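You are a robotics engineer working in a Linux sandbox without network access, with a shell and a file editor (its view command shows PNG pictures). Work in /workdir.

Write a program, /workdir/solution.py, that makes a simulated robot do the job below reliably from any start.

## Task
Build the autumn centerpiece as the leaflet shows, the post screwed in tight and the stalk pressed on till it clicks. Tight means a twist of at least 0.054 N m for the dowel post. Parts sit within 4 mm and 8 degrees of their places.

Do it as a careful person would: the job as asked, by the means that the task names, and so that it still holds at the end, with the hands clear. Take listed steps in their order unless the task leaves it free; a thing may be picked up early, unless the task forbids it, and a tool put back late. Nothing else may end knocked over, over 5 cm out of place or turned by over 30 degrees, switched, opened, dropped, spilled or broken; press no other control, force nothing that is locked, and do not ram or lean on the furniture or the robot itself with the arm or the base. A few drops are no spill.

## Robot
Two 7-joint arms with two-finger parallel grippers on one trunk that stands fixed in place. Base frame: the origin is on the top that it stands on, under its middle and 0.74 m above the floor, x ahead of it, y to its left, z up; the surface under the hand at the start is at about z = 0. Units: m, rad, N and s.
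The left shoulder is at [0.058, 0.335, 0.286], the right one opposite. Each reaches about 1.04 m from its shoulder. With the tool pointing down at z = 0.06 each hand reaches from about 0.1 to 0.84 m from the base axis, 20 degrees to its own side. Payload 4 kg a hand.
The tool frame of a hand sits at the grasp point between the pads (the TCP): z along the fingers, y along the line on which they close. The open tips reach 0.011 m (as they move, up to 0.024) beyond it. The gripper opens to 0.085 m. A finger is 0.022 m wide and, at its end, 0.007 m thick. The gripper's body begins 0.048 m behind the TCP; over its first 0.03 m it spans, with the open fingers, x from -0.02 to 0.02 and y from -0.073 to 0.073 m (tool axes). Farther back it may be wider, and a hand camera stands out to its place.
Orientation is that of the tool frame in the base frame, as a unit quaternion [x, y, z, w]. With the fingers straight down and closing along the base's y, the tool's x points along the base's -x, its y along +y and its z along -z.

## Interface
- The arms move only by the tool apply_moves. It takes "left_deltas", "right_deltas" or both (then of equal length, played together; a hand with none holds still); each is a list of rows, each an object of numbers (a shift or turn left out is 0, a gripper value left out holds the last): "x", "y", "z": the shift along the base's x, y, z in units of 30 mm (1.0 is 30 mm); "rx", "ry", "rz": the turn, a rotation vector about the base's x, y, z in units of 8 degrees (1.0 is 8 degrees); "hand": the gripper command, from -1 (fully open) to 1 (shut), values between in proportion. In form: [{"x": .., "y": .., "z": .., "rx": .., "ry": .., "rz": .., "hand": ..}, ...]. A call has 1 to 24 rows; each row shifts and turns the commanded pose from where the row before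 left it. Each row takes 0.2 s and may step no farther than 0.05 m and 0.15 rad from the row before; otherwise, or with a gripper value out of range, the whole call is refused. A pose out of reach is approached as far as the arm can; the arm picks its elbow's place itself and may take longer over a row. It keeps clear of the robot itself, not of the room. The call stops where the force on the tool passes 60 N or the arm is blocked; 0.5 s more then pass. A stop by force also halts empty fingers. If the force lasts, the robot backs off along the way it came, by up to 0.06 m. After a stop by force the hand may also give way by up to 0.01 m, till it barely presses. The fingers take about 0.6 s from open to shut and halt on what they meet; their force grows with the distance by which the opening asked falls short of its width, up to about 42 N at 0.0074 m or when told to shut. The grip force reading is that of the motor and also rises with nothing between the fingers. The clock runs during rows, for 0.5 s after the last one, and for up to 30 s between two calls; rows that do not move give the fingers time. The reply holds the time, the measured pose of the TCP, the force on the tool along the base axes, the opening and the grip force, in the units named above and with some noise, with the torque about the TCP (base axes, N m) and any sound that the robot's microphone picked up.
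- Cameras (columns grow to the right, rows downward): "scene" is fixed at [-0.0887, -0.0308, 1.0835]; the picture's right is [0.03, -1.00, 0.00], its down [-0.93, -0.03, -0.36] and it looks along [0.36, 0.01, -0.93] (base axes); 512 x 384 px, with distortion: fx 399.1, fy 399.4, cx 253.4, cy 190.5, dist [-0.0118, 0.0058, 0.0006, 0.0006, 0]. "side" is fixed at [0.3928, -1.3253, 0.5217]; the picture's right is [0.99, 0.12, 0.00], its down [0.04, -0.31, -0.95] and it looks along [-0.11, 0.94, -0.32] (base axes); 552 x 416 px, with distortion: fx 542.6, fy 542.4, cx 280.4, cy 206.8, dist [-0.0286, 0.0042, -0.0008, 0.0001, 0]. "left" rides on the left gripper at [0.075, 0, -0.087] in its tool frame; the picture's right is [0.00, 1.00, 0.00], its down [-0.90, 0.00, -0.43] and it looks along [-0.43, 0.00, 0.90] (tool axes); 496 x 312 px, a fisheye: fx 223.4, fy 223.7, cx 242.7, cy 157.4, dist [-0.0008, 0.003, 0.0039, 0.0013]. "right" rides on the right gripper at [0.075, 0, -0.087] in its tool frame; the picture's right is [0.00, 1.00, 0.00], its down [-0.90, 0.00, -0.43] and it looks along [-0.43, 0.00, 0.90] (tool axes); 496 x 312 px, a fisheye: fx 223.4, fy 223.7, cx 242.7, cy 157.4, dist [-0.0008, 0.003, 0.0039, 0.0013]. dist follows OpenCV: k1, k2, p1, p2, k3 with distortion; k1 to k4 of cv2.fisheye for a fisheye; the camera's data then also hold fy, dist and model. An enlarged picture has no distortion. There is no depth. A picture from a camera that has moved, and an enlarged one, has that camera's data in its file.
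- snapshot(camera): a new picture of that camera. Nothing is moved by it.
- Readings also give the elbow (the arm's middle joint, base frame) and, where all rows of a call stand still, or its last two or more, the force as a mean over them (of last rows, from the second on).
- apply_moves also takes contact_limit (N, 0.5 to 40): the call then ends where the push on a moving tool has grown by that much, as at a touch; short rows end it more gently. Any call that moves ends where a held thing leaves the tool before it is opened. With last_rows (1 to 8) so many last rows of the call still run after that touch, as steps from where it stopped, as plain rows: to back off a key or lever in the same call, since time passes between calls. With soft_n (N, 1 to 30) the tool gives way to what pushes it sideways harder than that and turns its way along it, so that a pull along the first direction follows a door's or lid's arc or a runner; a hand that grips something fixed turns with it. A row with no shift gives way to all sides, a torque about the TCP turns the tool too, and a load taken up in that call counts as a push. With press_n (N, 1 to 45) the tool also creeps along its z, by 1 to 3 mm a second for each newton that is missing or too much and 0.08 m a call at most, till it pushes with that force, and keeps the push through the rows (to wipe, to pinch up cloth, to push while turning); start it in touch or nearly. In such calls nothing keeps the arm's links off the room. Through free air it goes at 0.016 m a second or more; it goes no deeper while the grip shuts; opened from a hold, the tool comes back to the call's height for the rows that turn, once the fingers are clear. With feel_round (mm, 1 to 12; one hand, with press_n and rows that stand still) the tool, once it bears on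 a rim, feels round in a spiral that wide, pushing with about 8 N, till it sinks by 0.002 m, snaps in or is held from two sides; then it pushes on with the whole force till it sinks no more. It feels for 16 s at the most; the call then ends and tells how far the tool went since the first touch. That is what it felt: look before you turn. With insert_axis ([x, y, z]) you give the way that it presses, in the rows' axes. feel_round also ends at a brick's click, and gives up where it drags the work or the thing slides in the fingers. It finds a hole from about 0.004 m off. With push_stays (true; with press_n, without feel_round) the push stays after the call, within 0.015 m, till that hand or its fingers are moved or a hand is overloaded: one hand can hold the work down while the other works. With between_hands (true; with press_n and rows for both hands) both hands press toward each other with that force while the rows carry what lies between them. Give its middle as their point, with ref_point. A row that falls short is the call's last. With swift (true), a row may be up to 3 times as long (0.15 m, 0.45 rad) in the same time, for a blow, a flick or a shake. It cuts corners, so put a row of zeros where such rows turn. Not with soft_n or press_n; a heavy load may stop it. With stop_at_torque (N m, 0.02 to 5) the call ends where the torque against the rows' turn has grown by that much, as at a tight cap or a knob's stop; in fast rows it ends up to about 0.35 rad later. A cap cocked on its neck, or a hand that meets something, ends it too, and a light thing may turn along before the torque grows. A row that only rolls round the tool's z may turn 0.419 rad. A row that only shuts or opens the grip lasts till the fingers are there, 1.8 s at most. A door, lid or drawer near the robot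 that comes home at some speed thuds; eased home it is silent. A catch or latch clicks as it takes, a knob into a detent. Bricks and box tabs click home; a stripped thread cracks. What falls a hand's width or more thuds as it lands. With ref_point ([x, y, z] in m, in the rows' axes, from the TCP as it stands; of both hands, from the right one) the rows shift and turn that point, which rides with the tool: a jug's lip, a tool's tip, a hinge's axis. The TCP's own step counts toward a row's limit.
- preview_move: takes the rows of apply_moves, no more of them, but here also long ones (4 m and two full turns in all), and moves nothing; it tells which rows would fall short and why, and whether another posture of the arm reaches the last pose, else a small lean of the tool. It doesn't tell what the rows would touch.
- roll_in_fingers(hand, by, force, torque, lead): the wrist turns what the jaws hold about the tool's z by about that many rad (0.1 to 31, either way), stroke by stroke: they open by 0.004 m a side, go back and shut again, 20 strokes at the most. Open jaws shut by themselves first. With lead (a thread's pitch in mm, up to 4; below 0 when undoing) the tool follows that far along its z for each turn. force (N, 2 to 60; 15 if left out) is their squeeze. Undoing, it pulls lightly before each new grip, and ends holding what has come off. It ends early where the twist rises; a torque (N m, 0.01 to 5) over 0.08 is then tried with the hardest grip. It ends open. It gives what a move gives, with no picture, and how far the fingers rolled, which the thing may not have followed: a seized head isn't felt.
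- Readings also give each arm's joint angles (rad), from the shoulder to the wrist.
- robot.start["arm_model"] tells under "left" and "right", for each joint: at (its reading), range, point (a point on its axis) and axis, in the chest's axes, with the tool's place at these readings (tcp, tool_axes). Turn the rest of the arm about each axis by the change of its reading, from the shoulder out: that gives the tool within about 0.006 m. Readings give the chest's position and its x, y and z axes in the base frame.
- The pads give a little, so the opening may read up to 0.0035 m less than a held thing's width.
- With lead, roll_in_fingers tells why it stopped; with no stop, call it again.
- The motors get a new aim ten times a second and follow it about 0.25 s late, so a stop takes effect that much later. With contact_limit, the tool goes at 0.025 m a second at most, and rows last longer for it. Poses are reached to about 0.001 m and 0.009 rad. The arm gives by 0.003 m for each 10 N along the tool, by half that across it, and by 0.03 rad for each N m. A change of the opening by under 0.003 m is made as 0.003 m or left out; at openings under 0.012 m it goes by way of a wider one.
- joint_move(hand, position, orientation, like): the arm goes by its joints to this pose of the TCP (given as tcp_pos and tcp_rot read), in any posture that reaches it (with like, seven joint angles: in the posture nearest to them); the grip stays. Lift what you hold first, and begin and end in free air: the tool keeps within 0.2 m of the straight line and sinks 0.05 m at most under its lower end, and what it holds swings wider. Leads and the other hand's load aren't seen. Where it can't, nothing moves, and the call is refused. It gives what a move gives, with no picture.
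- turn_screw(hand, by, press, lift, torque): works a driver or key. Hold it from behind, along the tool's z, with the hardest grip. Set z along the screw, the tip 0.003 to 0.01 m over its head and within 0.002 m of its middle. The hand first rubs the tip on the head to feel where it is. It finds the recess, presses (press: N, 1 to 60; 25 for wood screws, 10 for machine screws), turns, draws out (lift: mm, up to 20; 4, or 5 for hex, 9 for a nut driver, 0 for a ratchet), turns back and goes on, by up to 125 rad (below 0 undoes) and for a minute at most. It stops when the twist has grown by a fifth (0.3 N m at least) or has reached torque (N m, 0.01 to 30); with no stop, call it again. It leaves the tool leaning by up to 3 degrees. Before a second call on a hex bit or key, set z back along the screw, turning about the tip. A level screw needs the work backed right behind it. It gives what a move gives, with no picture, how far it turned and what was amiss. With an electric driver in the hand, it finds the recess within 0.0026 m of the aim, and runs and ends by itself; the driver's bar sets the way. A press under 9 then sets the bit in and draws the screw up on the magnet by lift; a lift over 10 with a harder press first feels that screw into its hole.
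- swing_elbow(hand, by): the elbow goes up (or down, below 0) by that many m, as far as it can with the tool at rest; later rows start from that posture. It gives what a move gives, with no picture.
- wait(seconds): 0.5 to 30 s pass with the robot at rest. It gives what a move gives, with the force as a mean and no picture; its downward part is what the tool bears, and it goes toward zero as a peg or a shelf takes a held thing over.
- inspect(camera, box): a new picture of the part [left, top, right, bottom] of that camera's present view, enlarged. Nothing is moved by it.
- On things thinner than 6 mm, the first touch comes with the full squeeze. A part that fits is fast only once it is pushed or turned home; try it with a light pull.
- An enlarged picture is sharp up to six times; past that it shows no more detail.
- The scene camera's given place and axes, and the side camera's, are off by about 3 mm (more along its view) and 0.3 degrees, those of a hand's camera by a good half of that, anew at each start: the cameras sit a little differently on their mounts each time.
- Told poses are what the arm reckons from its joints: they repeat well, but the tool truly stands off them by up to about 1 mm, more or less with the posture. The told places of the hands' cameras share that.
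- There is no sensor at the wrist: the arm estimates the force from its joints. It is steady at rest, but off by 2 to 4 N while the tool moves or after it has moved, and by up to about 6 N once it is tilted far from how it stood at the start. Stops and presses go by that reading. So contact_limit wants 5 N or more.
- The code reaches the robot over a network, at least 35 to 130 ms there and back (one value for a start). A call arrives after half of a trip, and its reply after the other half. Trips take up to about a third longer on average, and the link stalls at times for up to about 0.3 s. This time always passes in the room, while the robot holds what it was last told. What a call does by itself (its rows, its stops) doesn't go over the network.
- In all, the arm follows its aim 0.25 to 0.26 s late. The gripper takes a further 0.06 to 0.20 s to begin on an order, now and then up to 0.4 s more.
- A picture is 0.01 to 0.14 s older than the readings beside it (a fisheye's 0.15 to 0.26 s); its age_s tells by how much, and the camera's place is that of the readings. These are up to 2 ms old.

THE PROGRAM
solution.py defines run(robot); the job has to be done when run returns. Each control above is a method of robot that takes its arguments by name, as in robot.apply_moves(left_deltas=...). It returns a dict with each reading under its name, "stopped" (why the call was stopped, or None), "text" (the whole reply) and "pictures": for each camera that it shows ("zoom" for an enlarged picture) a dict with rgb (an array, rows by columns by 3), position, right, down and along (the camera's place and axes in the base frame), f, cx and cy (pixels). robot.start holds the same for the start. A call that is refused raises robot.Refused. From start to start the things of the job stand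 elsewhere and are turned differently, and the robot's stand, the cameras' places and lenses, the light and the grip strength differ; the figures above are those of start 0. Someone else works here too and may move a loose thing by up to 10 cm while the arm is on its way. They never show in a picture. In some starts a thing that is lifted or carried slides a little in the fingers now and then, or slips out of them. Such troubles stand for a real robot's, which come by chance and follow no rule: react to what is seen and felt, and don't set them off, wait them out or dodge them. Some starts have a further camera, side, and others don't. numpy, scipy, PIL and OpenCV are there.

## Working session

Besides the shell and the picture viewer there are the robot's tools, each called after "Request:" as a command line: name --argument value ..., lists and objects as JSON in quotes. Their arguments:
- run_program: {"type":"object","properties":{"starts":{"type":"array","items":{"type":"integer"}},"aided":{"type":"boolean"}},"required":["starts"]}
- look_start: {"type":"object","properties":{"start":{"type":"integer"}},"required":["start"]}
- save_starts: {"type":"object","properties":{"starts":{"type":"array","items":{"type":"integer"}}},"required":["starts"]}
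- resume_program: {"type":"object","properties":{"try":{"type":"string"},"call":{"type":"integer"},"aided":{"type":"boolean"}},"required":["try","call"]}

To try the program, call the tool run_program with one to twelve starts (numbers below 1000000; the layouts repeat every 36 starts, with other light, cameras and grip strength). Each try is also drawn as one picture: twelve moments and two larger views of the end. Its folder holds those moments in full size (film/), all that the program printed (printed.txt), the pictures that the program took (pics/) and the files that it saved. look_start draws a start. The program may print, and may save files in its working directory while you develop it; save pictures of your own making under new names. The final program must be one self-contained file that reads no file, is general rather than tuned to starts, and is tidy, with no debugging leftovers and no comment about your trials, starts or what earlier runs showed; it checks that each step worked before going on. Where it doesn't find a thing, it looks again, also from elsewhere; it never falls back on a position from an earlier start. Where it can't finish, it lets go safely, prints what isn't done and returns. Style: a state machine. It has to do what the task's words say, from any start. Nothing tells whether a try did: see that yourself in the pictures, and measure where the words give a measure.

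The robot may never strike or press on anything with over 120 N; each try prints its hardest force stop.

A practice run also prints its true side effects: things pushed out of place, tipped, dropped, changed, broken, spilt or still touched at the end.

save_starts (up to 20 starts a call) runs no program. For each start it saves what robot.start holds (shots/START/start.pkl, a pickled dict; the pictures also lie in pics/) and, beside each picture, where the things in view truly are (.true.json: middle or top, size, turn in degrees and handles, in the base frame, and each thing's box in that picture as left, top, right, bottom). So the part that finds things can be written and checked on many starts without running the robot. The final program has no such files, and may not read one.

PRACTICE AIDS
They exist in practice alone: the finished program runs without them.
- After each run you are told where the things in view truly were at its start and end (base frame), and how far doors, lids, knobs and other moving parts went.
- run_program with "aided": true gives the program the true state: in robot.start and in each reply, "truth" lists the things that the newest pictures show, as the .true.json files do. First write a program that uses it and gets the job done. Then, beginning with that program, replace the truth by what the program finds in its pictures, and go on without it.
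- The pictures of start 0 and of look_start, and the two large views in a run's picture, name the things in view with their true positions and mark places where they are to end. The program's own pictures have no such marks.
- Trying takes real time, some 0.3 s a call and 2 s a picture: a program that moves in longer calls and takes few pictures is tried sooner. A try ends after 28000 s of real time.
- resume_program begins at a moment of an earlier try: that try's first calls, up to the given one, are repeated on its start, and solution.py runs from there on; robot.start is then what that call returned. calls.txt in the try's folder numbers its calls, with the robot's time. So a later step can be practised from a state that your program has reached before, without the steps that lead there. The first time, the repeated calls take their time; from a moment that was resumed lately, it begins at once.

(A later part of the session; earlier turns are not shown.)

```bash
cd /workdir && cat src/f_plan.py src/d1_room.py
```

```text
# ---------------------------------------------------------------- choosing viewpoints and grips

STRIDE = 0.045          # to either side, between two looks at one thing
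ALL_TILTS = np.array([0, 20, -20, 45, -45, 60, -60, 75, -75, 90, -90, 105, -105, 120, -120, 135, -135]) * DEG


@dataclass(eq=False)
class Grip:
    price: float
    pose: Pose             # of the tool in the part's frame
    width: float           # between the pads
    span: float            # that the fingers have to pass


@dataclass
class Option:
    """A pose of the tool that is free and within reach."""
    cost: float
    pose: Pose
    opening: float = OPEN
    drop: float = 0.0      # how far over its seat the part is let go
    grip: Grip = None


@dataclass
class Plan:
    cost: float
    pick: Option
    place: Option


def nearby(prisms, point, reach=0.35):
    return prisms[[beside(point, obstacle) < reach for obstacle in prisms]]


def crowding(arm, room, balls, places, axes, prisms, gap=0.0005):
    """For each pose, a cost for narrow gaps and strained postures; infinite where the hand doesn't fit."""
    lifted = np.c_[places[:, :2], np.maximum(places[:, 2] + 0.04, np.minimum(places[:, 2] + 0.1, 0.26))]
    cost = arm.posture(places, axes).strain(room) + arm.posture(lifted, axes).strain(room)
    able = np.isfinite(cost)
    if able.any():
        gaps = clearances(*placed_balls(balls, places[able], axes[able]), prisms)
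        cost[able] += np.where(gaps.min(1) < gap, np.inf, 3 * np.exp(-np.maximum(gaps, 0) / 0.004).sum(1))
    return cost


def options_of(costs, places, axes, **details):
    return [Option(costs[i], Pose(places[i], axes[i]), **details) for i in np.flatnonzero(np.isfinite(costs))]


def distinct(options, count):
    """The cheapest options that differ in their direction."""
    kept = []
    for option in sorted(options, key=lambda option: option.cost):
        if len(kept) < count and all(option.pose.axes[:, 1] @ other.pose.axes[:, 1] < 0.9 for other in kept):
            kept.append(option)
    return kept


def viewpoints(arm, room, point, distance, leans, stride=0.0, subject=None):
    """Tool poses from which the camera sees a point, also from a stride to either side, best first."""
    yaws, options = np.arange(0, 360, 15) * DEG, []
    prisms, balls = nearby(room.obstacles(), point, 0.5), arm.balls()
    others = [part for part in room.loose + room.built
              if part is not subject and np.linalg.norm(part.middle - point) < 0.2]
    around = point + 0.018 * heading(np.arange(6) * 60 * DEG)
    for rank, lean in enumerate(leans):
        axes = tool_axes(yaws, lean - 15 * DEG)
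        eyes = point - distance * (heading(yaws) * np.sin(lean) - UP * np.cos(lean))
        places = eyes - axes @ arm.mount.p
        costs = 0.7 * rank + 0.1 * abs(arm.posture(places, axes).twist - arm.joints[6])
        for step in {-stride, stride}:
            costs += crowding(arm, room, balls, places + step * axes[..., 1], axes, prisms, gap=0.02)
            for i in np.flatnonzero(np.isfinite(costs)):
                eye = eyes[i] + step * axes[i, :, 1]
                costs[i] += 5 * room.hidden(eye, point) + 4 * sum(part.covers(eye, around).mean() for part in others)
        options += options_of(costs, places, axes)
    return [option.pose for option in distinct(options, 6)]


def peeks(arm, room, pose, point, side):
    """Tool poses to one side of the given one from which a loaded hand sees round a point, best first."""
    across = unit(pose.axes[:, 1] * [1, 1, 0])
    around = np.vstack([point + radius * heading(np.arange(8) * 45 * DEG) for radius in (0.007, 0.015, 0.025)])
    others = [part for part in room.built if np.linalg.norm((part.middle - point)[:2]) > 0.01]
    options = []
    for aside in (0.03, 0.045, 0.06):
        for ahead in (0.0, 0.025, -0.025, 0.05, -0.05, 0.075, -0.075):
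            peek = arm.clear_of(room, pose.shifted(side * aside * across + ahead * np.cross(UP, across)))
            seen = arm.would_see(peek, around)
            for part in others:
                seen &= ~part.covers(peek.out(arm.mount.p), around)
            cost = 4 * np.linalg.norm(peek.p - pose.p) - 6 * min(aside, STRIDE) - 2 * seen.mean()
            options.append(Option(cost + 0.3 * arm.posture(peek.p, peek.axes).strain(room), peek))
    return [option.pose for option in sorted(options, key=lambda option: option.cost) if np.isfinite(option.cost)]


def turns_of(kind):
    """The turns about its axis that leave a part looking the same."""
    return spin(np.multiply.outer([0, np.pi] if kind.flat else np.arange(0, 360, 7.5) * DEG, UP))


def grips_of(kind, awkward=False):
    """The grips on a kind, cheapest first. Awkward ones hold it at any tilt, off its middle or by its ends."""
    span = kind.width if kind.flat else 2 * kind.radius
    holds = [(0.3 * rank, tool_axes(0.0, tilt), kind.width, span) for rank, tilt in enumerate(kind.tilts)]
    if awkward:
        holds += [(5.0, tool_axes(0.0, tilt), kind.width, span) for tilt in ALL_TILTS if tilt not in kind.tilts]
    if awkward and not kind.flat and kind.height < 0.045:
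        holds.append((5.0, spin([np.pi / 2, 0, 0]), kind.height, kind.height + 0.002))
    grips = []
    for price, axes, width, span in holds:
        for depth in {kind.grip_depth, min(kind.grip_depth, 0.004), 0.0015, -0.002 if awkward else 0.0015}:
            for slide in (0.0, 0.006, -0.006, 0.011, -0.011) if awkward else (0.0,):
                place = kind.grip_at * UP + axes @ [slide, 0, depth - fingertip(width)]
                cost = price + 3 * (1 - depth / kind.grip_depth) + 4 * (depth < 0) + 400 * abs(slide)
                grips.append(Grip(cost, Pose(place, axes), width, span))
    return sorted(grips, key=lambda grip: grip.price)


def tool_poses(kind, pose, grip):
    """Places and axes of the tool for a grip on a part, all round it."""
    frames = pose.axes @ turns_of(kind)
    return pose.p + frames @ grip.pose.p, frames @ grip.pose.axes


def pick_options(arm, room, part, grips):
    """For each grip that can be had on a part, a few ways to take it."""
    prisms = nearby(room.obstacles(without=part), part.middle)
    for grip in grips:
        places, axes = tool_poses(part.kind, part.pose, grip)
        able = (abs(axes[:, 2, 1]) < 0.27) & (axes[:, 2, 2] < -0.5)
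        places, axes, options = places[able], axes[able], []
        for spare, price in ((0.005, 1.5), (0.009, 0.5), (0.016, 0.0)):
            if len(places):
                opening = min(grip.span + spare, OPEN)
                balls = np.vstack([hand_balls(opening), hand_balls(grip.width, tips_only=True)])
                costs = crowding(arm, room, balls, places, axes, prisms) + grip.price + price + 4 * abs(axes[:, 2, 1])
                options += options_of(costs, places, axes, opening=opening, grip=grip)
                places, axes = places[np.isfinite(costs)], axes[np.isfinite(costs)]
        if options:
            yield distinct(options, 4)


def place_options(arm, room, kind, grip, seat, without=None):
    places, axes = tool_poses(kind, seat, grip)
    opening = min(grip.span + 0.008, OPEN)
    balls = np.vstack([hand_balls(grip.width), hand_balls(opening)])
    prisms = nearby(room.obstacles(without), seat.p)
    options = []
    for drop in (0.0, 0.004, 0.008, 0.012) if kind.enters == 0 else (0.0,):
        costs = crowding(arm, room, balls, places + drop * UP, axes, prisms) + 150 * drop
        options += options_of(costs, places + drop * UP, axes, opening=opening, drop=drop)
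    return options


def plans(arm, room, part, seat, ways_to_pick):
    """Ways to take a part to a seat in one grip, best first."""
    found = []
    for picks in ways_to_pick:
        for place in distinct(place_options(arm, room, part.kind, picks[0].grip, seat, part), 4):
            for pick in picks:
                twists = [arm.posture(option.pose.p, option.pose.axes).twist for option in (pick, place)]
                found.append(Plan(pick.cost + place.cost + 0.03 * abs(twists[0] - twists[1]), pick, place))
        if len(found) > 12 and min(plan.cost for plan in found) < picks[0].grip.price + 1:
            break
    return sorted(found, key=lambda plan: plan.cost)


def free_places(arm, room, without, count):
    """The roomiest places on the table or a tray within the arm's easy reach."""
    xs, ys = np.meshgrid(np.arange(0.14, 0.5, 0.02), np.arange(-0.5, 0.5, 0.02))
    points = np.c_[xs.ravel(), ys.ravel(), np.zeros(xs.size)]
    room_around = np.full(len(points), 0.1)
    for obstacle in room.obstacles(without)[1:]:
        side = beside(points, obstacle)
        room_around = np.minimum(room_around, 2 * abs(side) if obstacle[-1] <= TRAY.height else side)
    between = (points[:, 1] < room.trays['left'].p[1] + 0.1) & (points[:, 1] > room.trays['right'].p[1] - 0.1)
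    distance = np.linalg.norm((points - arm.shoulder)[:, :2], axis=1)
    worth = np.where(between, room_around - 0.15 * abs(distance - 0.38), -1)
    places = []
    for point in points[np.argsort(-worth)]:
        if len(places) < count and all(np.linalg.norm(point[:2] - other[:2]) > 0.08 for other in places):
            places.append(point + room.floor(point) * UP)
    return places


def stopovers(arm, room, part, anyhow=False):
    """Poses in which a part may be set down to be taken with a better grip; if need be, ones in which it tips over."""
    kind, places = part.kind, free_places(arm, room, part, 3)
    if kind.flat:
        risers = [riser for riser in room.risers()
                  if all(np.linalg.norm(other.middle - riser.p) > 0.06 for other in room.loose if other is not part)]
        return risers + [Pose(place + 0.012 * UP, spin(yaw * UP)) for place in places * anyhow for yaw in (0, np.pi / 2)]
    poses = [Pose(place) for place in places] if kind.profile[0, 1] > 0.007 else []
    for lean in [kind.rests[1]] * int(kind.rests[1] > 60 * DEG) + [40 * DEG, 135 * DEG] * anyhow:
        for place in places:
            for yaw in np.arange(0, 360, 60) * DEG:
                axes = spin(yaw * UP) @ spin([0, lean, 0])
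                poses.append(Pose(place + kind.depth_under(lean) * UP - axes @ kind.bulk, axes))
    return poses


# ---------------------------------------------------------------- room for the hand

def fingertip(width):
    """How far the fingertips reach beyond the TCP at an opening."""
    return (24.3 - 57.15 * (1 - np.cos(np.arcsin((width / MM / 2 - 5) / 57.15)))) * MM


def bar(start, end, radius):
    """Balls (x, y, z, radius) along a line."""
    count = int(np.linalg.norm(np.subtract(end, start)) / max(radius, 7)) + 2
    return np.c_[np.linspace(start, end, count), np.full(count, radius)]


@lru_cache(64)
def hand_balls(width, tips_only=False):
    """The gripper with its camera and wrist as balls in the tool frame."""
    y, z = width / MM / 2, fingertip(width) / MM
    knuckle = (55 + 0.18 * y, -63 - 0.56 * y)
    half = [bar((-11, y, z), (11, y, z), 0), bar((-11, y + 7, z), (11, y + 7, z), 0)]
    if tips_only:
        return np.vstack(half + [tip * [1, -1, 1, 1] for tip in half]) * MM
    for x in (-11, 0, 11):
        half += [bar((x, y, z), (x, y, z - 38), 0), bar((x, y + 12.5, z - 6), (x, y + 12.5, z - 40), 0),
                 bar((x * 0.64, y + 7, z - 43), (x * 0.64, y + 25, z - 50), 7),
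                 bar((x * 0.64, y + 25, z - 50), (x * 0.64, *knuckle), 7),
                 bar((x * 1.23, y + 7, z - 43), (x * 1.23, 12.7, -77), 6)]
    half += [bar((0, *knuckle), (0, 30, -90), 12)]
    across = [(0, -60, 8, 12), (0, -78, 22, 20), (-10, -98, 14, 20), (10, -98, 14, 20),   # palm
              (-48, -88, 12, 5), (-37, -88, 12, 5), (-48, -101, 12, 5), (-48, -114, 12, 5),
              (68, -95, 18, 4), (77, -91, 18, 4), (85, -88, 18, 4), (90, -96, 18, 4),     # camera
              (94, -104, 18, 4), (72, -106, 18, 6), (60, -113, 12, 4), (49, -118, 12, 4), (40, -124, 12, 4),
              (47, -152, 36, 10), (67, -152, 36, 10)]
    half += [bar((x, 0, z), (x, reach, z), radius) for x, z, reach, radius in across]
    rim = [(32 * np.cos(a), 32 * np.sin(a), -108, 6) for a in np.linspace(0, np.pi, 13)]
    half = np.vstack(half + [rim])
    wrist = bar((0, 0, -140), (0, 0, -310), 42)
    return np.vstack([half, half[half[:, 1] > 0] * [1, -1, 1, 1], wrist]) * MM


def part_balls(part):
    """A part as balls, in the frame that its pose is given in."""
    kind = part.kind
    if kind.flat:
        reach = kind.radius - kind.width / 4
        local = [(x, y, kind.height / 2, 0.006) for x in np.linspace(-reach, reach, 5)
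                 for y in (-kind.width / 2, kind.width / 2)]
    else:
        heights = np.linspace(0, kind.height, 8)
        local = [(0, 0, z, kind.radius_at(z)) for z in heights]
    local = np.array(local)
    return np.c_[part.pose.out(local[:, :3]), local[:, 3]]


def prism(middle, top, radius=0.0, half=(0.0, 0.0), yaw=0.0):
    """An upright obstacle: a rectangle grown by a radius, solid from its top down."""
    return [middle[0], middle[1], yaw, half[0], half[1], radius, top]


def part_prisms(part):
    kind, pose = part.kind, part.pose
    lean = np.hypot(*pose.axis[:2])
    if kind.flat:
        along = pose.axes[:, 0]
        return [prism(pose.p, part.middle[2] + kind.height / 2 + lean * kind.radius, kind.width / 2,
                      (kind.radius - kind.width / 2, 0), np.arctan2(along[1], along[0]))]
    if lean < 0.1:
        z, r, _ = kind.profile.T
        z = z if pose.axis[2] > 0 else kind.height - z
        foot = part.middle[2] - kind.height / 2
        return [prism(part.middle, foot + z[r >= share * kind.radius].max() + gap, share * kind.radius)
                for share, gap in ((1.0, 0.004), (0.7, 0.002), (0.3, 0.0))]
    edges = np.linspace(0, kind.height, 5)
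    prisms = []
    for low, high in zip(edges, edges[1:]):
        radius = kind.radius_at(np.linspace(low, high, 9)).max()
        middle, flat = pose.out([0, 0, (low + high) / 2]), radius * abs(pose.axis[2])
        top = middle[2] + radius * lean + (high - low) / 2 * abs(pose.axis[2])
        prisms.append(prism(middle, top, flat, ((high - low) / 2 * lean, radius - flat),
                            np.arctan2(pose.axis[1], pose.axis[0])))
    return prisms


def placed_balls(balls, places, axes):
    """Balls of the tool frame at many poses: (pose, ball, 3) and their radii."""
    return places[:, None] + np.einsum('nij,kj->nki', axes, balls[:, :3]), balls[:, 3]


def beside(points, obstacle):
    """Level distance of points from a prism's side."""
    x, y, yaw, half_x, half_y, radius, _ = obstacle
    dx, dy = points[..., 0] - x, points[..., 1] - y
    along = abs(dx * np.cos(yaw) + dy * np.sin(yaw)) - half_x
    across = abs(dy * np.cos(yaw) - dx * np.sin(yaw)) - half_y
    inside = np.minimum(np.maximum(along, across), 0)
    return np.hypot(np.maximum(along, 0), np.maximum(across, 0)) + inside - radius


def clearances(points, radii, prisms):
    """(pose, prism): the gap between the balls of each pose and each prism."""
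    gaps = np.full((len(points), len(prisms)), 0.05)
    lowest = (points[..., 2] - radii).min(0)
    for i, obstacle in enumerate(prisms):
        low = lowest < obstacle[-1] + 0.03
        if low.any():
            side, above = beside(points[:, low], obstacle), points[:, low, 2] - obstacle[-1]
            gap = np.hypot(np.maximum(side, 0), np.maximum(above, 0)) + np.minimum(np.maximum(side, above), 0)
            gaps[:, i] = np.minimum((gap - radii[low]).min(1), 0.05)
    return gaps


# What the trays carry, from their middles.
TRAY_BLOCKS = {'left': [(95, 0, POST_BLOCK), (95, 72, CANDLE_BLOCK), (-3, 72, PEG_BLOCK), (-95, 72, PEG_BLOCK)],
               'right': [(95, -50, CANDLE_BLOCK), (92, 45, PEG_BLOCK), (-98, 0, PEG_BLOCK), (-98, -75, PEG_BLOCK)]}
TRAY_RISERS = {'left': (-5, -39, 18), 'right': (-3, 59, 18)}
LEAFLET_SLOPE = 1.8
SHEET = Pose([0, 0, 0], spin([0, -np.arctan(LEAFLET_SLOPE), 0]) @ spin(-np.pi / 2 * UP)) @ Pose([0, LEAFLET.width / 2, 0])


@dataclass
class Room:
    """What the hands have to keep clear of."""
    trays: dict = field(default_factory=dict)     # side: pose of its middle
    plank: Pose = None
    leaflet: Pose = None                          # of the middle of its front edge
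    loose: list = field(default_factory=list)
    built: list = field(default_factory=list)
    mirages: list = field(default_factory=list)   # sightings that a closer look did not bear out

    @property
    def shelf_y(self):
        """Of the edge of the shelf on the left wall."""
        return self.trays['left'].p[1] + 0.31 if 'left' in self.trays else 0.46

    def boards(self):
        return [Part(TRAY, tray) for tray in self.trays.values()] + [Part(PLANK, self.plank)] * (self.plank is not None)

    def blocks(self):
        return [Part(kind, tray @ Pose([x * MM, y * MM, TRAY.height]))
                for side, tray in self.trays.items() for x, y, kind in TRAY_BLOCKS[side]]

    def furniture(self):
        prisms = [prism((0, 0), 0, 5.0), prism((0, 0), 0.09, 0.055), prism((0.04, 0), 0.11, 0, (0.04, 0.033)),
                  prism((0.059, 0.335), 0.28, 0.05), prism((0.059, -0.335), 0.28, 0.05)]
        for part in self.boards() + self.blocks():
            half = part.kind.outline.max(0)
            corner = half[1] - part.kind.outline[0, 1]
            top = part.pose.p[2] + part.kind.height
            prisms.append(prism(part.pose.p, top, corner, half - corner, yaw_of(part.pose.axes)))
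        if 'left' in self.trays:
            x, y, _ = self.trays['left'].p
            prisms.append(prism((x + 0.095, y + 0.27), 0.115, 0.02, (0.165, 0.105)))      # basket
            prisms.append(prism((x + 0.48, 0), 1.0, 0, (0.1, 2.0)))                        # wall
        if self.leaflet is not None:
            steps = np.array([0, 4, 9, 17, 27, 40, 55, 73, 93, 116, 145]) * MM
            prisms += [prism(self.leaflet.out([0.1 + front, 0, 0]), 0.003 + LEAFLET_SLOPE * back, 0,
                             (0.1, LEAFLET.radius + 0.002), yaw_of(self.leaflet.axes))
                       for front, back in zip(steps, steps[1:])]
        return prisms

    def obstacles(self, without=None):
        prisms = self.furniture()
        for part in self.loose + self.built:
            if part is not without:
                prisms += part_prisms(part)
        return np.array(prisms)

    def floor(self, points):
        """The height of the table, tray, riser or plank at one point or many."""
        heights = [part.kind.height * (abs(part.pose.into(points)[..., :2]) < part.kind.outline.max(0)).all(-1)
                   for part in self.boards()]
        heights += [riser.p[2] * (np.linalg.norm((points - riser.p)[..., :2], axis=-1) < 0.015)
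                    for riser in self.risers()]
        return np.max(heights, axis=0)

    def gap_under(self, part):
        """How far a part floats over the floor, or sinks into it. The boards' edges aren't known exactly."""
        points = part.pose.out(part.kind.skin)
        floors = np.array([self.floor(points + nudge) for nudge in 0.004 * heading(np.arange(4) * np.pi / 2)])
        return max((points[:, 2] - floors.max(0)).min(), (floors.min(0) - points[:, 2]).max(), 0.0)

    def risers(self):
        """The poses in which a leaf lies on a tray's riser."""
        return [tray @ Pose(np.multiply(TRAY_RISERS[side], MM), spin(np.pi / 2 * UP))
                for side, tray in self.trays.items()]

    def sockets(self, kind):
        """The poses in which a long part stands in a tray's block, or the post loose in the plank."""
        block_kind = {POST: POST_BLOCK, CANDLE: CANDLE_BLOCK}.get(kind)
        poses = [block.pose for block in self.blocks() if block.kind is block_kind]
        return poses + [self.plank @ Pose(np.r_[HOLES['post'][:2], 24] * MM)] * (kind is POST)

    def hidden(self, eye, point):
        """Whether tall furniture stands between the eye and a point, or over it."""
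        line = np.linspace(point, eye, 40)
        return any(((beside(line, obstacle) < 0) & (line[:, 2] < obstacle[-1])).any()
                   for obstacle in self.furniture() if obstacle[-1] > PLANK.height + 0.002)

    def blockers(self, kind, point):
        """What may hide a part of a kind at a point; a loose part at the very point is taken for the same thing."""
        loose = [part for part in self.loose if np.linalg.norm(part.pose.out(part.kind.bulk) - point) > 0.022]
        return [part for part in self.blocks() + [Part(PLANK, self.plank)] + self.built + loose
                if part.kind is not kind and np.linalg.norm(part.middle - point) < part.kind.size + kind.size + 0.06]

    def in_view(self, part, picture):
        """The share of a part that a picture should show."""
        eye, body = picture.camera.p, part.pose.out(part.kind.body)
        shown = picture.shows(body)
        for other in self.blockers(part.kind, part.pose.out(part.kind.bulk)):
            shown &= ~other.covers(eye, body)
        return shown.mean() * (not self.hidden(eye, part.middle))

    def move_plank(self, pose):
        """The plank has shifted, and with it what is built on it."""
        pose = Pose([*pose.p[:2], 0], spin(yaw_of(pose.axes) * UP))
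        for part in self.built:
            part.pose = pose @ self.plank.inverse() @ part.pose
        self.plank = pose

    def rise(self, balls, places, axes, margin):
        """For each pose, how far the balls must rise (or may sink, below 0) to pass over everything by a margin."""
        points, radii = placed_balls(balls, places, axes)
        rise = np.full(len(points), -1.0)
        for obstacle in self.obstacles():
            if obstacle[-1] < 0.27:
                near = beside(points, obstacle) < radii + margin
                rise = np.maximum(rise, np.where(near, obstacle[-1] + margin + radii - points[..., 2], -1).max(1))
        return rise
```

```bash
cd /workdir && cat dev/spy.py dev/drop.py dev/sum.py dev/build.py dev/rv.py; ls runs | tail -20
```

```text
# practice-only recording: pictures, truth, fits, calls
import pickle,time,traceback,builtins
NAMES={'dowel post':POST,'large wooden leaf':LARGE_LEAF,'small wooden leaf':SMALL_LEAF,'orange wooden pumpkin':ORANGE,'lilac wooden pumpkin':LILAC,'cream wooden pumpkin':CREAM,'pegged pine cone':CONE,'candle holder':HOLDER,'red silk dahlia':RED,'yellow silk dahlia':YELLOW,'pink silk dahlia':PINK,'dinner candle':CANDLE,'centerpiece plank':PLANK}
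np.set_printoptions(precision=1,suppress=True,linewidth=220,floatmode='fixed')
class Spy: log=None; clock=0; B=None; state=''; n=0; truth=None; out=None; calls=0; t0=time.time(); depth=0
def log(*a):
    Spy.log=Spy.log or open('log.txt','w'); builtins.print('%5.0f'%Spy.clock,*a,file=Spy.log,flush=True)
def print(*a):
    log('!!!',*a); Spy.said+=1
    if a[0]=='SKIP': builtins.print(*a)
Spy.said=0; Spy.where=[]
def watch(T):
    B=Spy.B; busy=B.todo and Spy.state not in('choose','locate','search','survey','plan') and B.step.kind
    for t in T:
        kind=NAMES.get(t['name']); same=[w for w in Spy.where if w['name']==t['name']]; twins=2 if kind in(CONE,HOLDER,CANDLE) else 1
        d=[np.linalg.norm(np.subtract(w['centre'],t['centre'])) for w in same]
        if not same or (min(d)>0.03 and len(same)<twins): Spy.where.append(dict(t)); continue
        if kind is busy and (B.arm.load or Spy.state!='grasp'):
            if min(d)>0.003: min(same,key=lambda w:w.get('age',1e9) if twins>1 and 'age' in w and w['step']==B.step.name else 1e6+np.linalg.norm(np.subtract(w['centre'],B.part.middle))).update(t,age=0,step=B.step.name)
            continue
        w=same[int(np.argmin(d))]
        if min(d)>0.006 or abs(w.get('tilt',0)-t.get('tilt',0))>10:
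            if not any(p.kind is kind and np.linalg.norm(p.middle-t['centre'])<0.006 for p in B.room.built): log('    ~~ moved',t['name'],np.array(w['centre'])*1000,'->',np.array(t['centre'])*1000,'tilt',w.get('tilt'),t.get('tilt'),'yaw',w.get('yaw'),t.get('yaw'))
            w.update(t)
def keep(rec):
    Spy.out=Spy.out or open('rec.pkl','wb'); pickle.dump(rec,Spy.out); Spy.out.flush()
def pp(p): return (p.p,p.axes)
class Tap:
    def __init__(s,robot): s._r=robot; s.start=robot.start; s.Refused=robot.Refused
    def __getattr__(s,name):
        def f(**k):
            r=getattr(s._r,name)(**k); Spy.calls+=1; Spy.clock=r.get('clock',Spy.clock) or Spy.clock
            if r.get('truth') is not None and name=='inspect': Spy.truth=r['truth']; watch(Spy.truth)
            if name=='inspect': Spy.raw=r['pictures']['zoom']
            extra=[l for l in r['text'].split('\n') if l.strip() and not l.startswith(('clock','left_','right_','chest','stopped')) and not any(w in l for w in('joints allow','head pan','hardest press')) and name!='swing_elbow'] if name not in('inspect','preview_move') else []
            if name=='preview_move' and 'fall short' in r['text']: log('    preview:',r['text'][:150].replace('\n',' '))
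            elif name=='joint_move': log('    joint_move #%d'%Spy.calls,r['stopped'])
            elif r['stopped'] and name not in('preview_move','swing_elbow') or extra:
                a=Spy.B.arm.side; log('   ',name,'#%d'%Spy.calls,(r['stopped'] or '').split(';')[0].replace('the force on the tool changed by as much as was asked','touch')[:110],'|'.join(extra)[:160],'F',np.array(r[a+'_wrist_force']),'z %.1f'%(r[a+'_tcp_pos'][2]*1000))
            return r
        return f
_picture=Arm.picture
def picture(s,box,focus):
    P=_picture(s,box,focus); P.n=Spy.n; P.truth=Spy.truth; Spy.n+=1; B=Spy.B
    keep(dict(type='pic',n=P.n,state=Spy.state,step=B.step.name if B.todo else '',side=s.side,cast=s.cast,loose=[(p.kind.name,pp(p.pose)) for p in B.room.loose],png=cv2.imencode('.png',Spy.raw['rgb'])[1],pic={k:Spy.raw[k] for k in('f','cx','cy')},camera=pp(P.camera),tool=pp(P.tool),width=P.opening,focus=focus,truth=Spy.truth,load=P.load and (P.load.kind.name,pp(P.load.pose)),built=[(p.kind.name,pp(p.pose)) for p in B.room.built],plank=B.room.plank and pp(B.room.plank),trays={k:pp(t) for k,t in B.room.trays.items()},leaflet=B.room.leaflet and pp(B.room.leaflet)))
    return P
Arm.picture=picture
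def vs_truth(kind,pose,T):
    m=pose.out([0,0,0.054 if kind is CANDLE else kind.height/2]); c=[t for t in T or [] if NAMES.get(t['name']) is kind]
    if not c: return 'at %s tilt %.0f'%(m*1000,np.degrees(np.arccos(pose.axis[2])))
    t=min(c,key=lambda t:np.linalg.norm(m-t['centre']))
    return 'err %s tilt %.0f/%d'%((m-t['centre'])*1000,np.degrees(np.arccos(np.clip(pose.axis[2],-1,1))),t['tilt'])
_fit_part=fit_part; FITS=[]
def fit_part(kind,pose,motions,pictures,*a,**k):
    f=_fit_part(kind,pose,motions,pictures,*a,**k); FITS.append((kind,f,pictures)); return f
def note(tag,kind,pose):
    c=[x for x in FITS if x[0] is kind]; k,f,P=min(c[::-1],key=lambda x:np.linalg.norm(x[1].pose.p-pose.p))
    keep(dict(type='fit',tag=tag,kind=kind.name,pose=pp(f.pose),pics=[p.n for p in P],support=f.support,fill=f.fill,state=Spy.state))
    log('   ',tag,kind.name,'pics',[p.n for p in P],'%.2f(%.2f)+%.2f'%(f.support,f.weakest,f.fill),vs_truth(kind,f.pose,P[-1].truth)); FITS.clear()
def spy(name,after=None,is_state=True):
    old=getattr(Builder,name)
    def f(s,*a,**k):
        if is_state:
            Spy.state=name
            if name=='choose' and s.todo: log('==',s.step.name,'#%d'%Spy.calls,'real %.0f'%(time.time()-Spy.t0))
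            elif name in('search','resurvey','recover','set_down','leave','press','screw'): log('  ',name,'#%d'%Spy.calls)
        before=s.arm.load and s.arm.load.pose
        try: r=old(s,*a,**k)
        except Trouble:
            if FITS and name in('grasp','see_load','see_guide','locate','check'): note('FAILED',FITS[-1][0],FITS[-1][1].pose)
            raise
        if after: after(s,before)
        return r
    f.__name__=name; setattr(Builder,name,f)
def after_survey(s,_):
    for p in s.room.loose:
        c=[x for x in FITS if x[1].pose is p.pose][0]; log('    survey',p.kind.name,'%.2f'%c[1].score,vs_truth(p.kind,p.pose,[t for P in c[2] for t in P.truth or []]))
    log('    missing',[k.name for k in s.missing()],'cast',s.left.cast*100,s.right.cast*100); FITS.clear()
def after_load(s,before):
    now=s.arm.load.pose; note('load d%s %.1fdeg'%((now.p-before.p)*1000,np.degrees(np.arccos(min(1,now.axis@before.axis)))),s.arm.load.kind,s.arm.held().pose)
def after_guide(s,_): note('guide',s.step.guide,FITS[-1][1].pose)
def after_plan(s,_):
    g=s.part.pose.inverse()@s.pick.pose; log('    plan',s.arm.side,'stopover' if s.stopover else '','tilt %.0f'%np.degrees(np.arctan2(-g.axes[2,0],-g.axes[2,2])),'price %.1f w %.0f'%(s.pick.grip.price,s.pick.grip.width*1000),'cost %.1f+%.1f open %.0f drop %.0f'%(s.pick.cost,s.place.cost,s.pick.opening*1000,s.place.drop*1000),'#%d'%Spy.calls)
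def after_depth(s,_):
    if s.arm.load: log('    %s foot z %.1f'%(Spy.state,s.arm.held().pose.p[2]*1000),'F',s.arm.force,'w %.1f'%(s.arm.width*1000),'#%d'%Spy.calls)
for n in('calibrate','done','resurvey','choose','search','grasp','carry','screw','press','release','set_down','leave','recover'): spy(n)
spy('survey',after_survey); spy('locate',lambda s,_:note('locate',s.part.kind,s.part.pose)); spy('plan',after_plan)
spy('insert',after_depth); spy('lower',after_depth); spy('check',lambda s,_:note('check',FITS[-1][0],FITS[-1][1].pose))
spy('see_load',after_load,False); spy('see_guide',after_guide,False)
TRIES=4
_finish=Builder.finish
def finish(s):
    if not s.todo or s.todo[0].kind is POST: return _finish(s)
    print('SKIP',s.step.name); s.todo.pop(0); s.troubles=0; s.last_seen=None; return s.choose
Builder.finish=finish
def run(robot):
    Spy.B=Builder(Tap(robot))
    try: Spy.B.run()
    except Exception: log(traceback.format_exc()); raise
    log('END',len(Spy.B.todo),'real %.0f'%(time.time()-Spy.t0))
# practice-only: drops parts in mid-carry
class Drop: chance=0.0; kinds=(); pending=False; rng=None; done=set(); only=None
_travel=Arm.travel
def travel(s,end,room,opening=None):
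    B=Spy.B
    if s.load is not None and Spy.state=='carry' and B.step.name not in Drop.done:
        Drop.done.add(B.step.name)
        Drop.rng=Drop.rng or np.random.default_rng(int(abs(room.plank.p[1])*1e7))
        if Drop.rng.random()<Drop.chance or s.load.kind in Drop.kinds:
            P=s.route(s.aim,end,room); k=max(2,int(Drop.rng.uniform(0.15,1)*len(P)))
            s.play(P[:k-1]); s.play(P[k-1:k+1],0.085); s.set_fingers(0); log('    DROPPED at',s.pose.p*1000)
            raise Trouble('dropped on purpose')
    return _travel(s,end,room,opening)
Arm.travel=travel
_init=Builder.__init__
def init(s,robot):
    _init(s,robot)
    if Drop.only: s.todo=[STEPS[i] for i in Drop.only]
Builder.__init__=init
# compact summary of the logs of a run: python3 dev/sum.py 018 [starts]
import sys,glob,re,itertools
dirs=sorted(glob.glob(f'/workdir/runs/{sys.argv[1]}_start*'),key=lambda d:int(d.split('start')[-1]))
for d in dirs:
    s=d.split('start')[-1]
    import os
    if not os.path.exists(d+"/log.txt"): print("#",s,"no log"); continue
    if len(sys.argv)>2 and s not in sys.argv[2].split(','): continue
    step=''; ev={}; end=''
    for l in open(d+'/log.txt'):
        t=l[6:].strip()
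        if t.startswith('=='): step=t[3:].split(' #')[0].replace(' at post','').replace(' pumpkin',''); step=step.split(' at ')[-1] if ' at ' in step and not step.startswith(('candle','post')) else step.replace('at holder ','')
        elif t.startswith('!!!') and 'not done' not in t:
            m=re.sub(r'the (large |small |orange |lilac |cream |red |yellow |pink )?(post|leaf|pumpkin|stalk|cone|holder|dahlia|candle) ','',t[4:]); m=re.sub(r'stopped in row \d+ \(\w+ hand\): ','',m); m=re.sub(r'the \w+ arm was stopped on its way','STOP',m)
            ev.setdefault(step,[]).append(m.replace('the force on the tool changed by as much as was asked','touch').split(';')[0][:44])
        elif t.startswith('~~'): ev.setdefault(step,[]).append('~'+t[9:].split(' [')[0].split(' ')[-1])
        elif t.startswith(('END','Traceback')): end=l.strip()[:40]
    print('#',s,end)
    for k,v in ev.items():
        c={}
        for m in v: c[m]=c.get(m,0)+1
        print('   ',k,'|','; '.join(m+(' x%d'%n if n>1 else '') for m,n in c.items()))
import glob,sys
# build.py [extra files appended]  -> solution.py and dev/sol.py (library copy without extras)
src=''.join(open(f).read() for f in sorted(glob.glob('/workdir/src/*.py')))
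open('/workdir/dev/sol.py','w').write(src)
open('/workdir/solution.py','w').write(src+''.join('\n\n'+open(f).read() for f in sys.argv[1:]))
# viewer for rec.pkl
import sys,os; sys.path.insert(0,'/workdir/dev')
from vt import *
KINDS['plank']=PLANK
import glob
def rundir(r):
    return r if os.path.isdir(r) else sorted(glob.glob(f'/workdir/runs/{r}*'))[-1]
def records(r):
    out=[]
    with open(rundir(r)+'/rec.pkl','rb') as f:
        while True:
            try: out.append(pickle.load(f))
            except Exception: break
    return out
class Rec:
    def __init__(s,r):
        R=records(r); s.pics={v['n']:v for v in R if v['type']=='pic'}; s.fits=[v for v in R if v['type']=='fit']; s.cache={}
    def __getitem__(s,n):
        if n not in s.cache:
            v=s.pics[n]; d=dict(v['pic']); d['rgb']=cv2.imdecode(v['png'],1)
            P=Picture(d,Pose(*v['camera']),Pose(*v['tool']),v['width'],v['focus'],v['load'] and Part(KINDS[v['load'][0]],Pose(*v['load'][1])),v.get('cast',0.0))
            P.raw=d['rgb']; P.v=v; P.n=n; s.cache[n]=P
        return s.cache[n]
    def room(s,n):
        v=s.pics[n]; r=Room(); r.trays={k:Pose(*t) for k,t in v['trays'].items()}; r.plank=v['plank'] and Pose(*v['plank']); r.leaflet=Pose(*v['leaflet']) if isinstance(v['leaflet'],tuple) else v['leaflet'] and Pose([r.trays['left'].p[0]+0.165,v['leaflet'],0])
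        r.built=[Part(KINDS[k],Pose(*p)) for k,p in v['built']]; r.loose=[Part(KINDS[k],Pose(*p)) for k,p in v.get('loose',[])]; return r
    def shown(s,n,marks=True):
        P=s[n]; im=P.raw.copy()
        if marks:
            for f in s.fits:
                if n in f['pics'] and (marks=='all' or n==f['pics'][-1] or len(f['pics'])<=2): draw(im,P,edges_of(KINDS[f['kind']],Pose(*f['pose']),P))
        cv2.putText(im,'%d %s %s'%(n,P.v['state'],P.v['step']),(3,22),0,0.7,(255,255,0),2); return im
if __name__=='__main__':
    R=Rec(sys.argv[1]); ns=[]
    for a in sys.argv[2].split(','): ns+=list(range(int(a.split('-')[0]),int(a.split('-')[-1])+1))
    cols=int(sys.argv[3]) if len(sys.argv)>3 else min(len(ns),4)
    sheet([R.shown(n,len(sys.argv)<5) for n in ns],cols,w=min(640,1600//cols))
018_start10
018_start11
018_start2
018_start3
018_start4
018_start5
018_start6
018_start7
018_start8
018_start9
019_start0
020_start0
020_start12
020_start9
021_start1
021_start12
021_start14
021_start17
021_start3
021_start5
```

```bash
cd /workdir && grep -v survey runs/021_start3/log.txt | cut -c1-200 | head -90
```

```text
   57     missing [] cast [ -0.0   1.4 -10.9   0.0] [-1.1  0.2  1.6  0.0]
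   57 == post at post #33 real 60
   68     locate post pics [14, 15] 0.82(0.66)+0.50 err [ 0.3  0.1 -1.1] tilt 0/0
   68     plan left  tilt 0 price 0.0 w 10 cost 0.0+0.0 open 26 drop 0 #43
   79     load d[0.7 0.1 0.1] 0.3deg post pics [18] 0.68(0.68)+0.50 err [ 0.7 -0.1 -1.4] tilt 0/0
   86     DROPPED at [288.8 -38.0 185.8]
   86 !!! carry: dropped on purpose
   86    recover #55
   89 == post at post #57 real 91
   89    search #57
   93     ~~ moved dowel post [445.0 230.0 113.0] -> [231.0  10.0   5.0] tilt 0 90 yaw -90.0 -121.0
   93 == post at post #60 real 98
  104     locate post pics [20, 21] 0.91(0.91)+0.38 err [ 1.2  0.4 -1.8] tilt 90/90
  104     plan left  tilt 90 price 7.7 w 10 cost 10.2+0.0 open 26 drop 0 #69
  126     load d[-0.0  0.1 -0.1] 0.2deg post pics [24] 0.79(0.79)+0.50 err [ 0.8 -0.2 -1.5] tilt 90/90
  139     guide plank pics [25, 26] 1.22(1.12)+0.81 err [-1.0 -1.0 -0.4] tilt 0/0
  139     load d[-0.1  0.3 -0.1] 0.2deg post pics [27] 0.72(0.72)+0.50 err [-0.9 -1.5 -0.2] tilt 1/1
  143     load d[ 2.8 -0.3 -0.1] 0.2deg post pics [28] 0.67(0.67)+0.50 err [-1.0 -1.1 18.5] tilt 0/0
  143     guide plank pics [25, 26, 28] 1.16(1.06)+0.86 err [-1.1 -1.1 -0.5] tilt 0/0
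  145     apply_moves #92 stopped in row 2 (left hand): touch  F [-0.5  3.2 -1.0] z 168.2
  145 !!! insert: the left arm was stopped on its way: stopped in row 2 (left hand): the force on the tool changed by as much as was asked; the commanded pose now lies on the row's line, as far along 
  145    recover #92
  150     ~~ moved centerpiece plank [305.0 -94.0  16.0] -> [305.0 -87.0  16.0] tilt 0 0 yaw 4.0 4.0
  153     guide plank pics [29, 30] 1.30(1.19)+0.33 err [-1.2 -0.8 -0.6] tilt 0/0
  153     load d[-0.0 -3.0 -1.0] 1.4deg post pics [31] 0.66(0.66)+0.50 err [-1.4 -3.8 18.5] tilt 1/3
  158     load d[ 0.1  0.0 -0.9] 0.4deg post pics [32] 0.68(0.68)+0.50 err [-1.8 -3.4 18.0] tilt 0/3
  158     guide plank pics [29, 30, 32] 1.20(0.97)+0.37 err [-1.1 -0.8 -0.5] tilt 0/0
  164     insert foot z 23.2 F [-2.1  3.9 14.0] w 9.9 #108
  165     lower foot z 16.6 F [-2.9  2.8 15.6] w 9.5 #109
  165    leave #109
  169 == post at post #111 real 191
  177     ~~ moved dowel post [304.0 -70.0 100.0] -> [ 251.0 -119.0   36.0] tilt 3 90 yaw 21.0 144.0
  179     FAILED post pics [34] 0.09(0.09)+0.00 err [84.7 13.0  2.0] tilt 93/90
  179 !!! locate: the post is not where it was
  179    recover #118
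  193 == post at post #120 real 217
  216     locate post pics [36, 37] 0.74(0.72)+0.38 err [ 0.0 -0.3 -1.1] tilt 91/90
  216     plan right  tilt 105 price 10.1 w 10 cost 12.7+0.8 open 26 drop 0 #134
  235     load d[ 0.2 -1.1 -0.9] 0.7deg post pics [40] 0.75(0.75)+0.50 err [-0.6  0.4 -0.0] tilt 91/90
  248     guide plank pics [41, 42] 1.15(1.11)+0.62 err [-1.0  1.4  0.0] tilt 0/0
  248     load d[-0.2 -0.3 -0.3] 0.3deg post pics [43] 0.62(0.62)+0.50 err [0.1 0.4 0.4] tilt 0/1
  252     load d[-0.1  0.1 -0.2] 0.1deg post pics [44] 0.66(0.66)+0.50 err [-0.3  0.6 -0.0] tilt 0/0
  252     guide plank pics [41, 42, 44] 1.16(1.14)+0.62 err [-1.1  1.3  0.1] tilt 0/0
  257     insert foot z 24.1 F [ 5.1 -2.1  6.0] w 9.5 #158
  258     lower foot z 21.1 F [ 6.0 -2.0 12.7] w 9.5 #159
  258    leave #159
  263 == post at post #161 real 294
  279     ~~ moved dowel post [303.0 -72.0 114.0] -> [304.0 -72.0  93.0] tilt 0 0 yaw 51.0 50.0
  282     locate post pics [45, 46] 0.95(0.78)+0.50 err [-0.7 -0.2 -0.7] tilt 0/0
  282     plan left  tilt -0 price 0.0 w 10 cost 0.0+0.0 open 26 drop 0 #173
  296     lower foot z 22.7 F [-2.8  2.7 11.6] w 9.9 #180
  296    screw #180
  358     roll_in_fingers #181  fingers rolled: 16.93|strokes: 6 F [-1.2 -0.6 -0.3] z 154.5
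  382     roll_in_fingers #182 the twist at the wrist rose to the torque asked for fingers rolled: 1.676|strokes: 3 F [ 1.3  0.1 -0.5] z 154.5
  393     roll_in_fingers #183 the twist at the wrist rose to the torque asked for fingers rolled: 0.035|strokes: 2 F [-1.9 -0.2 -0.7] z 154.4
  404 END 0 real 429
```

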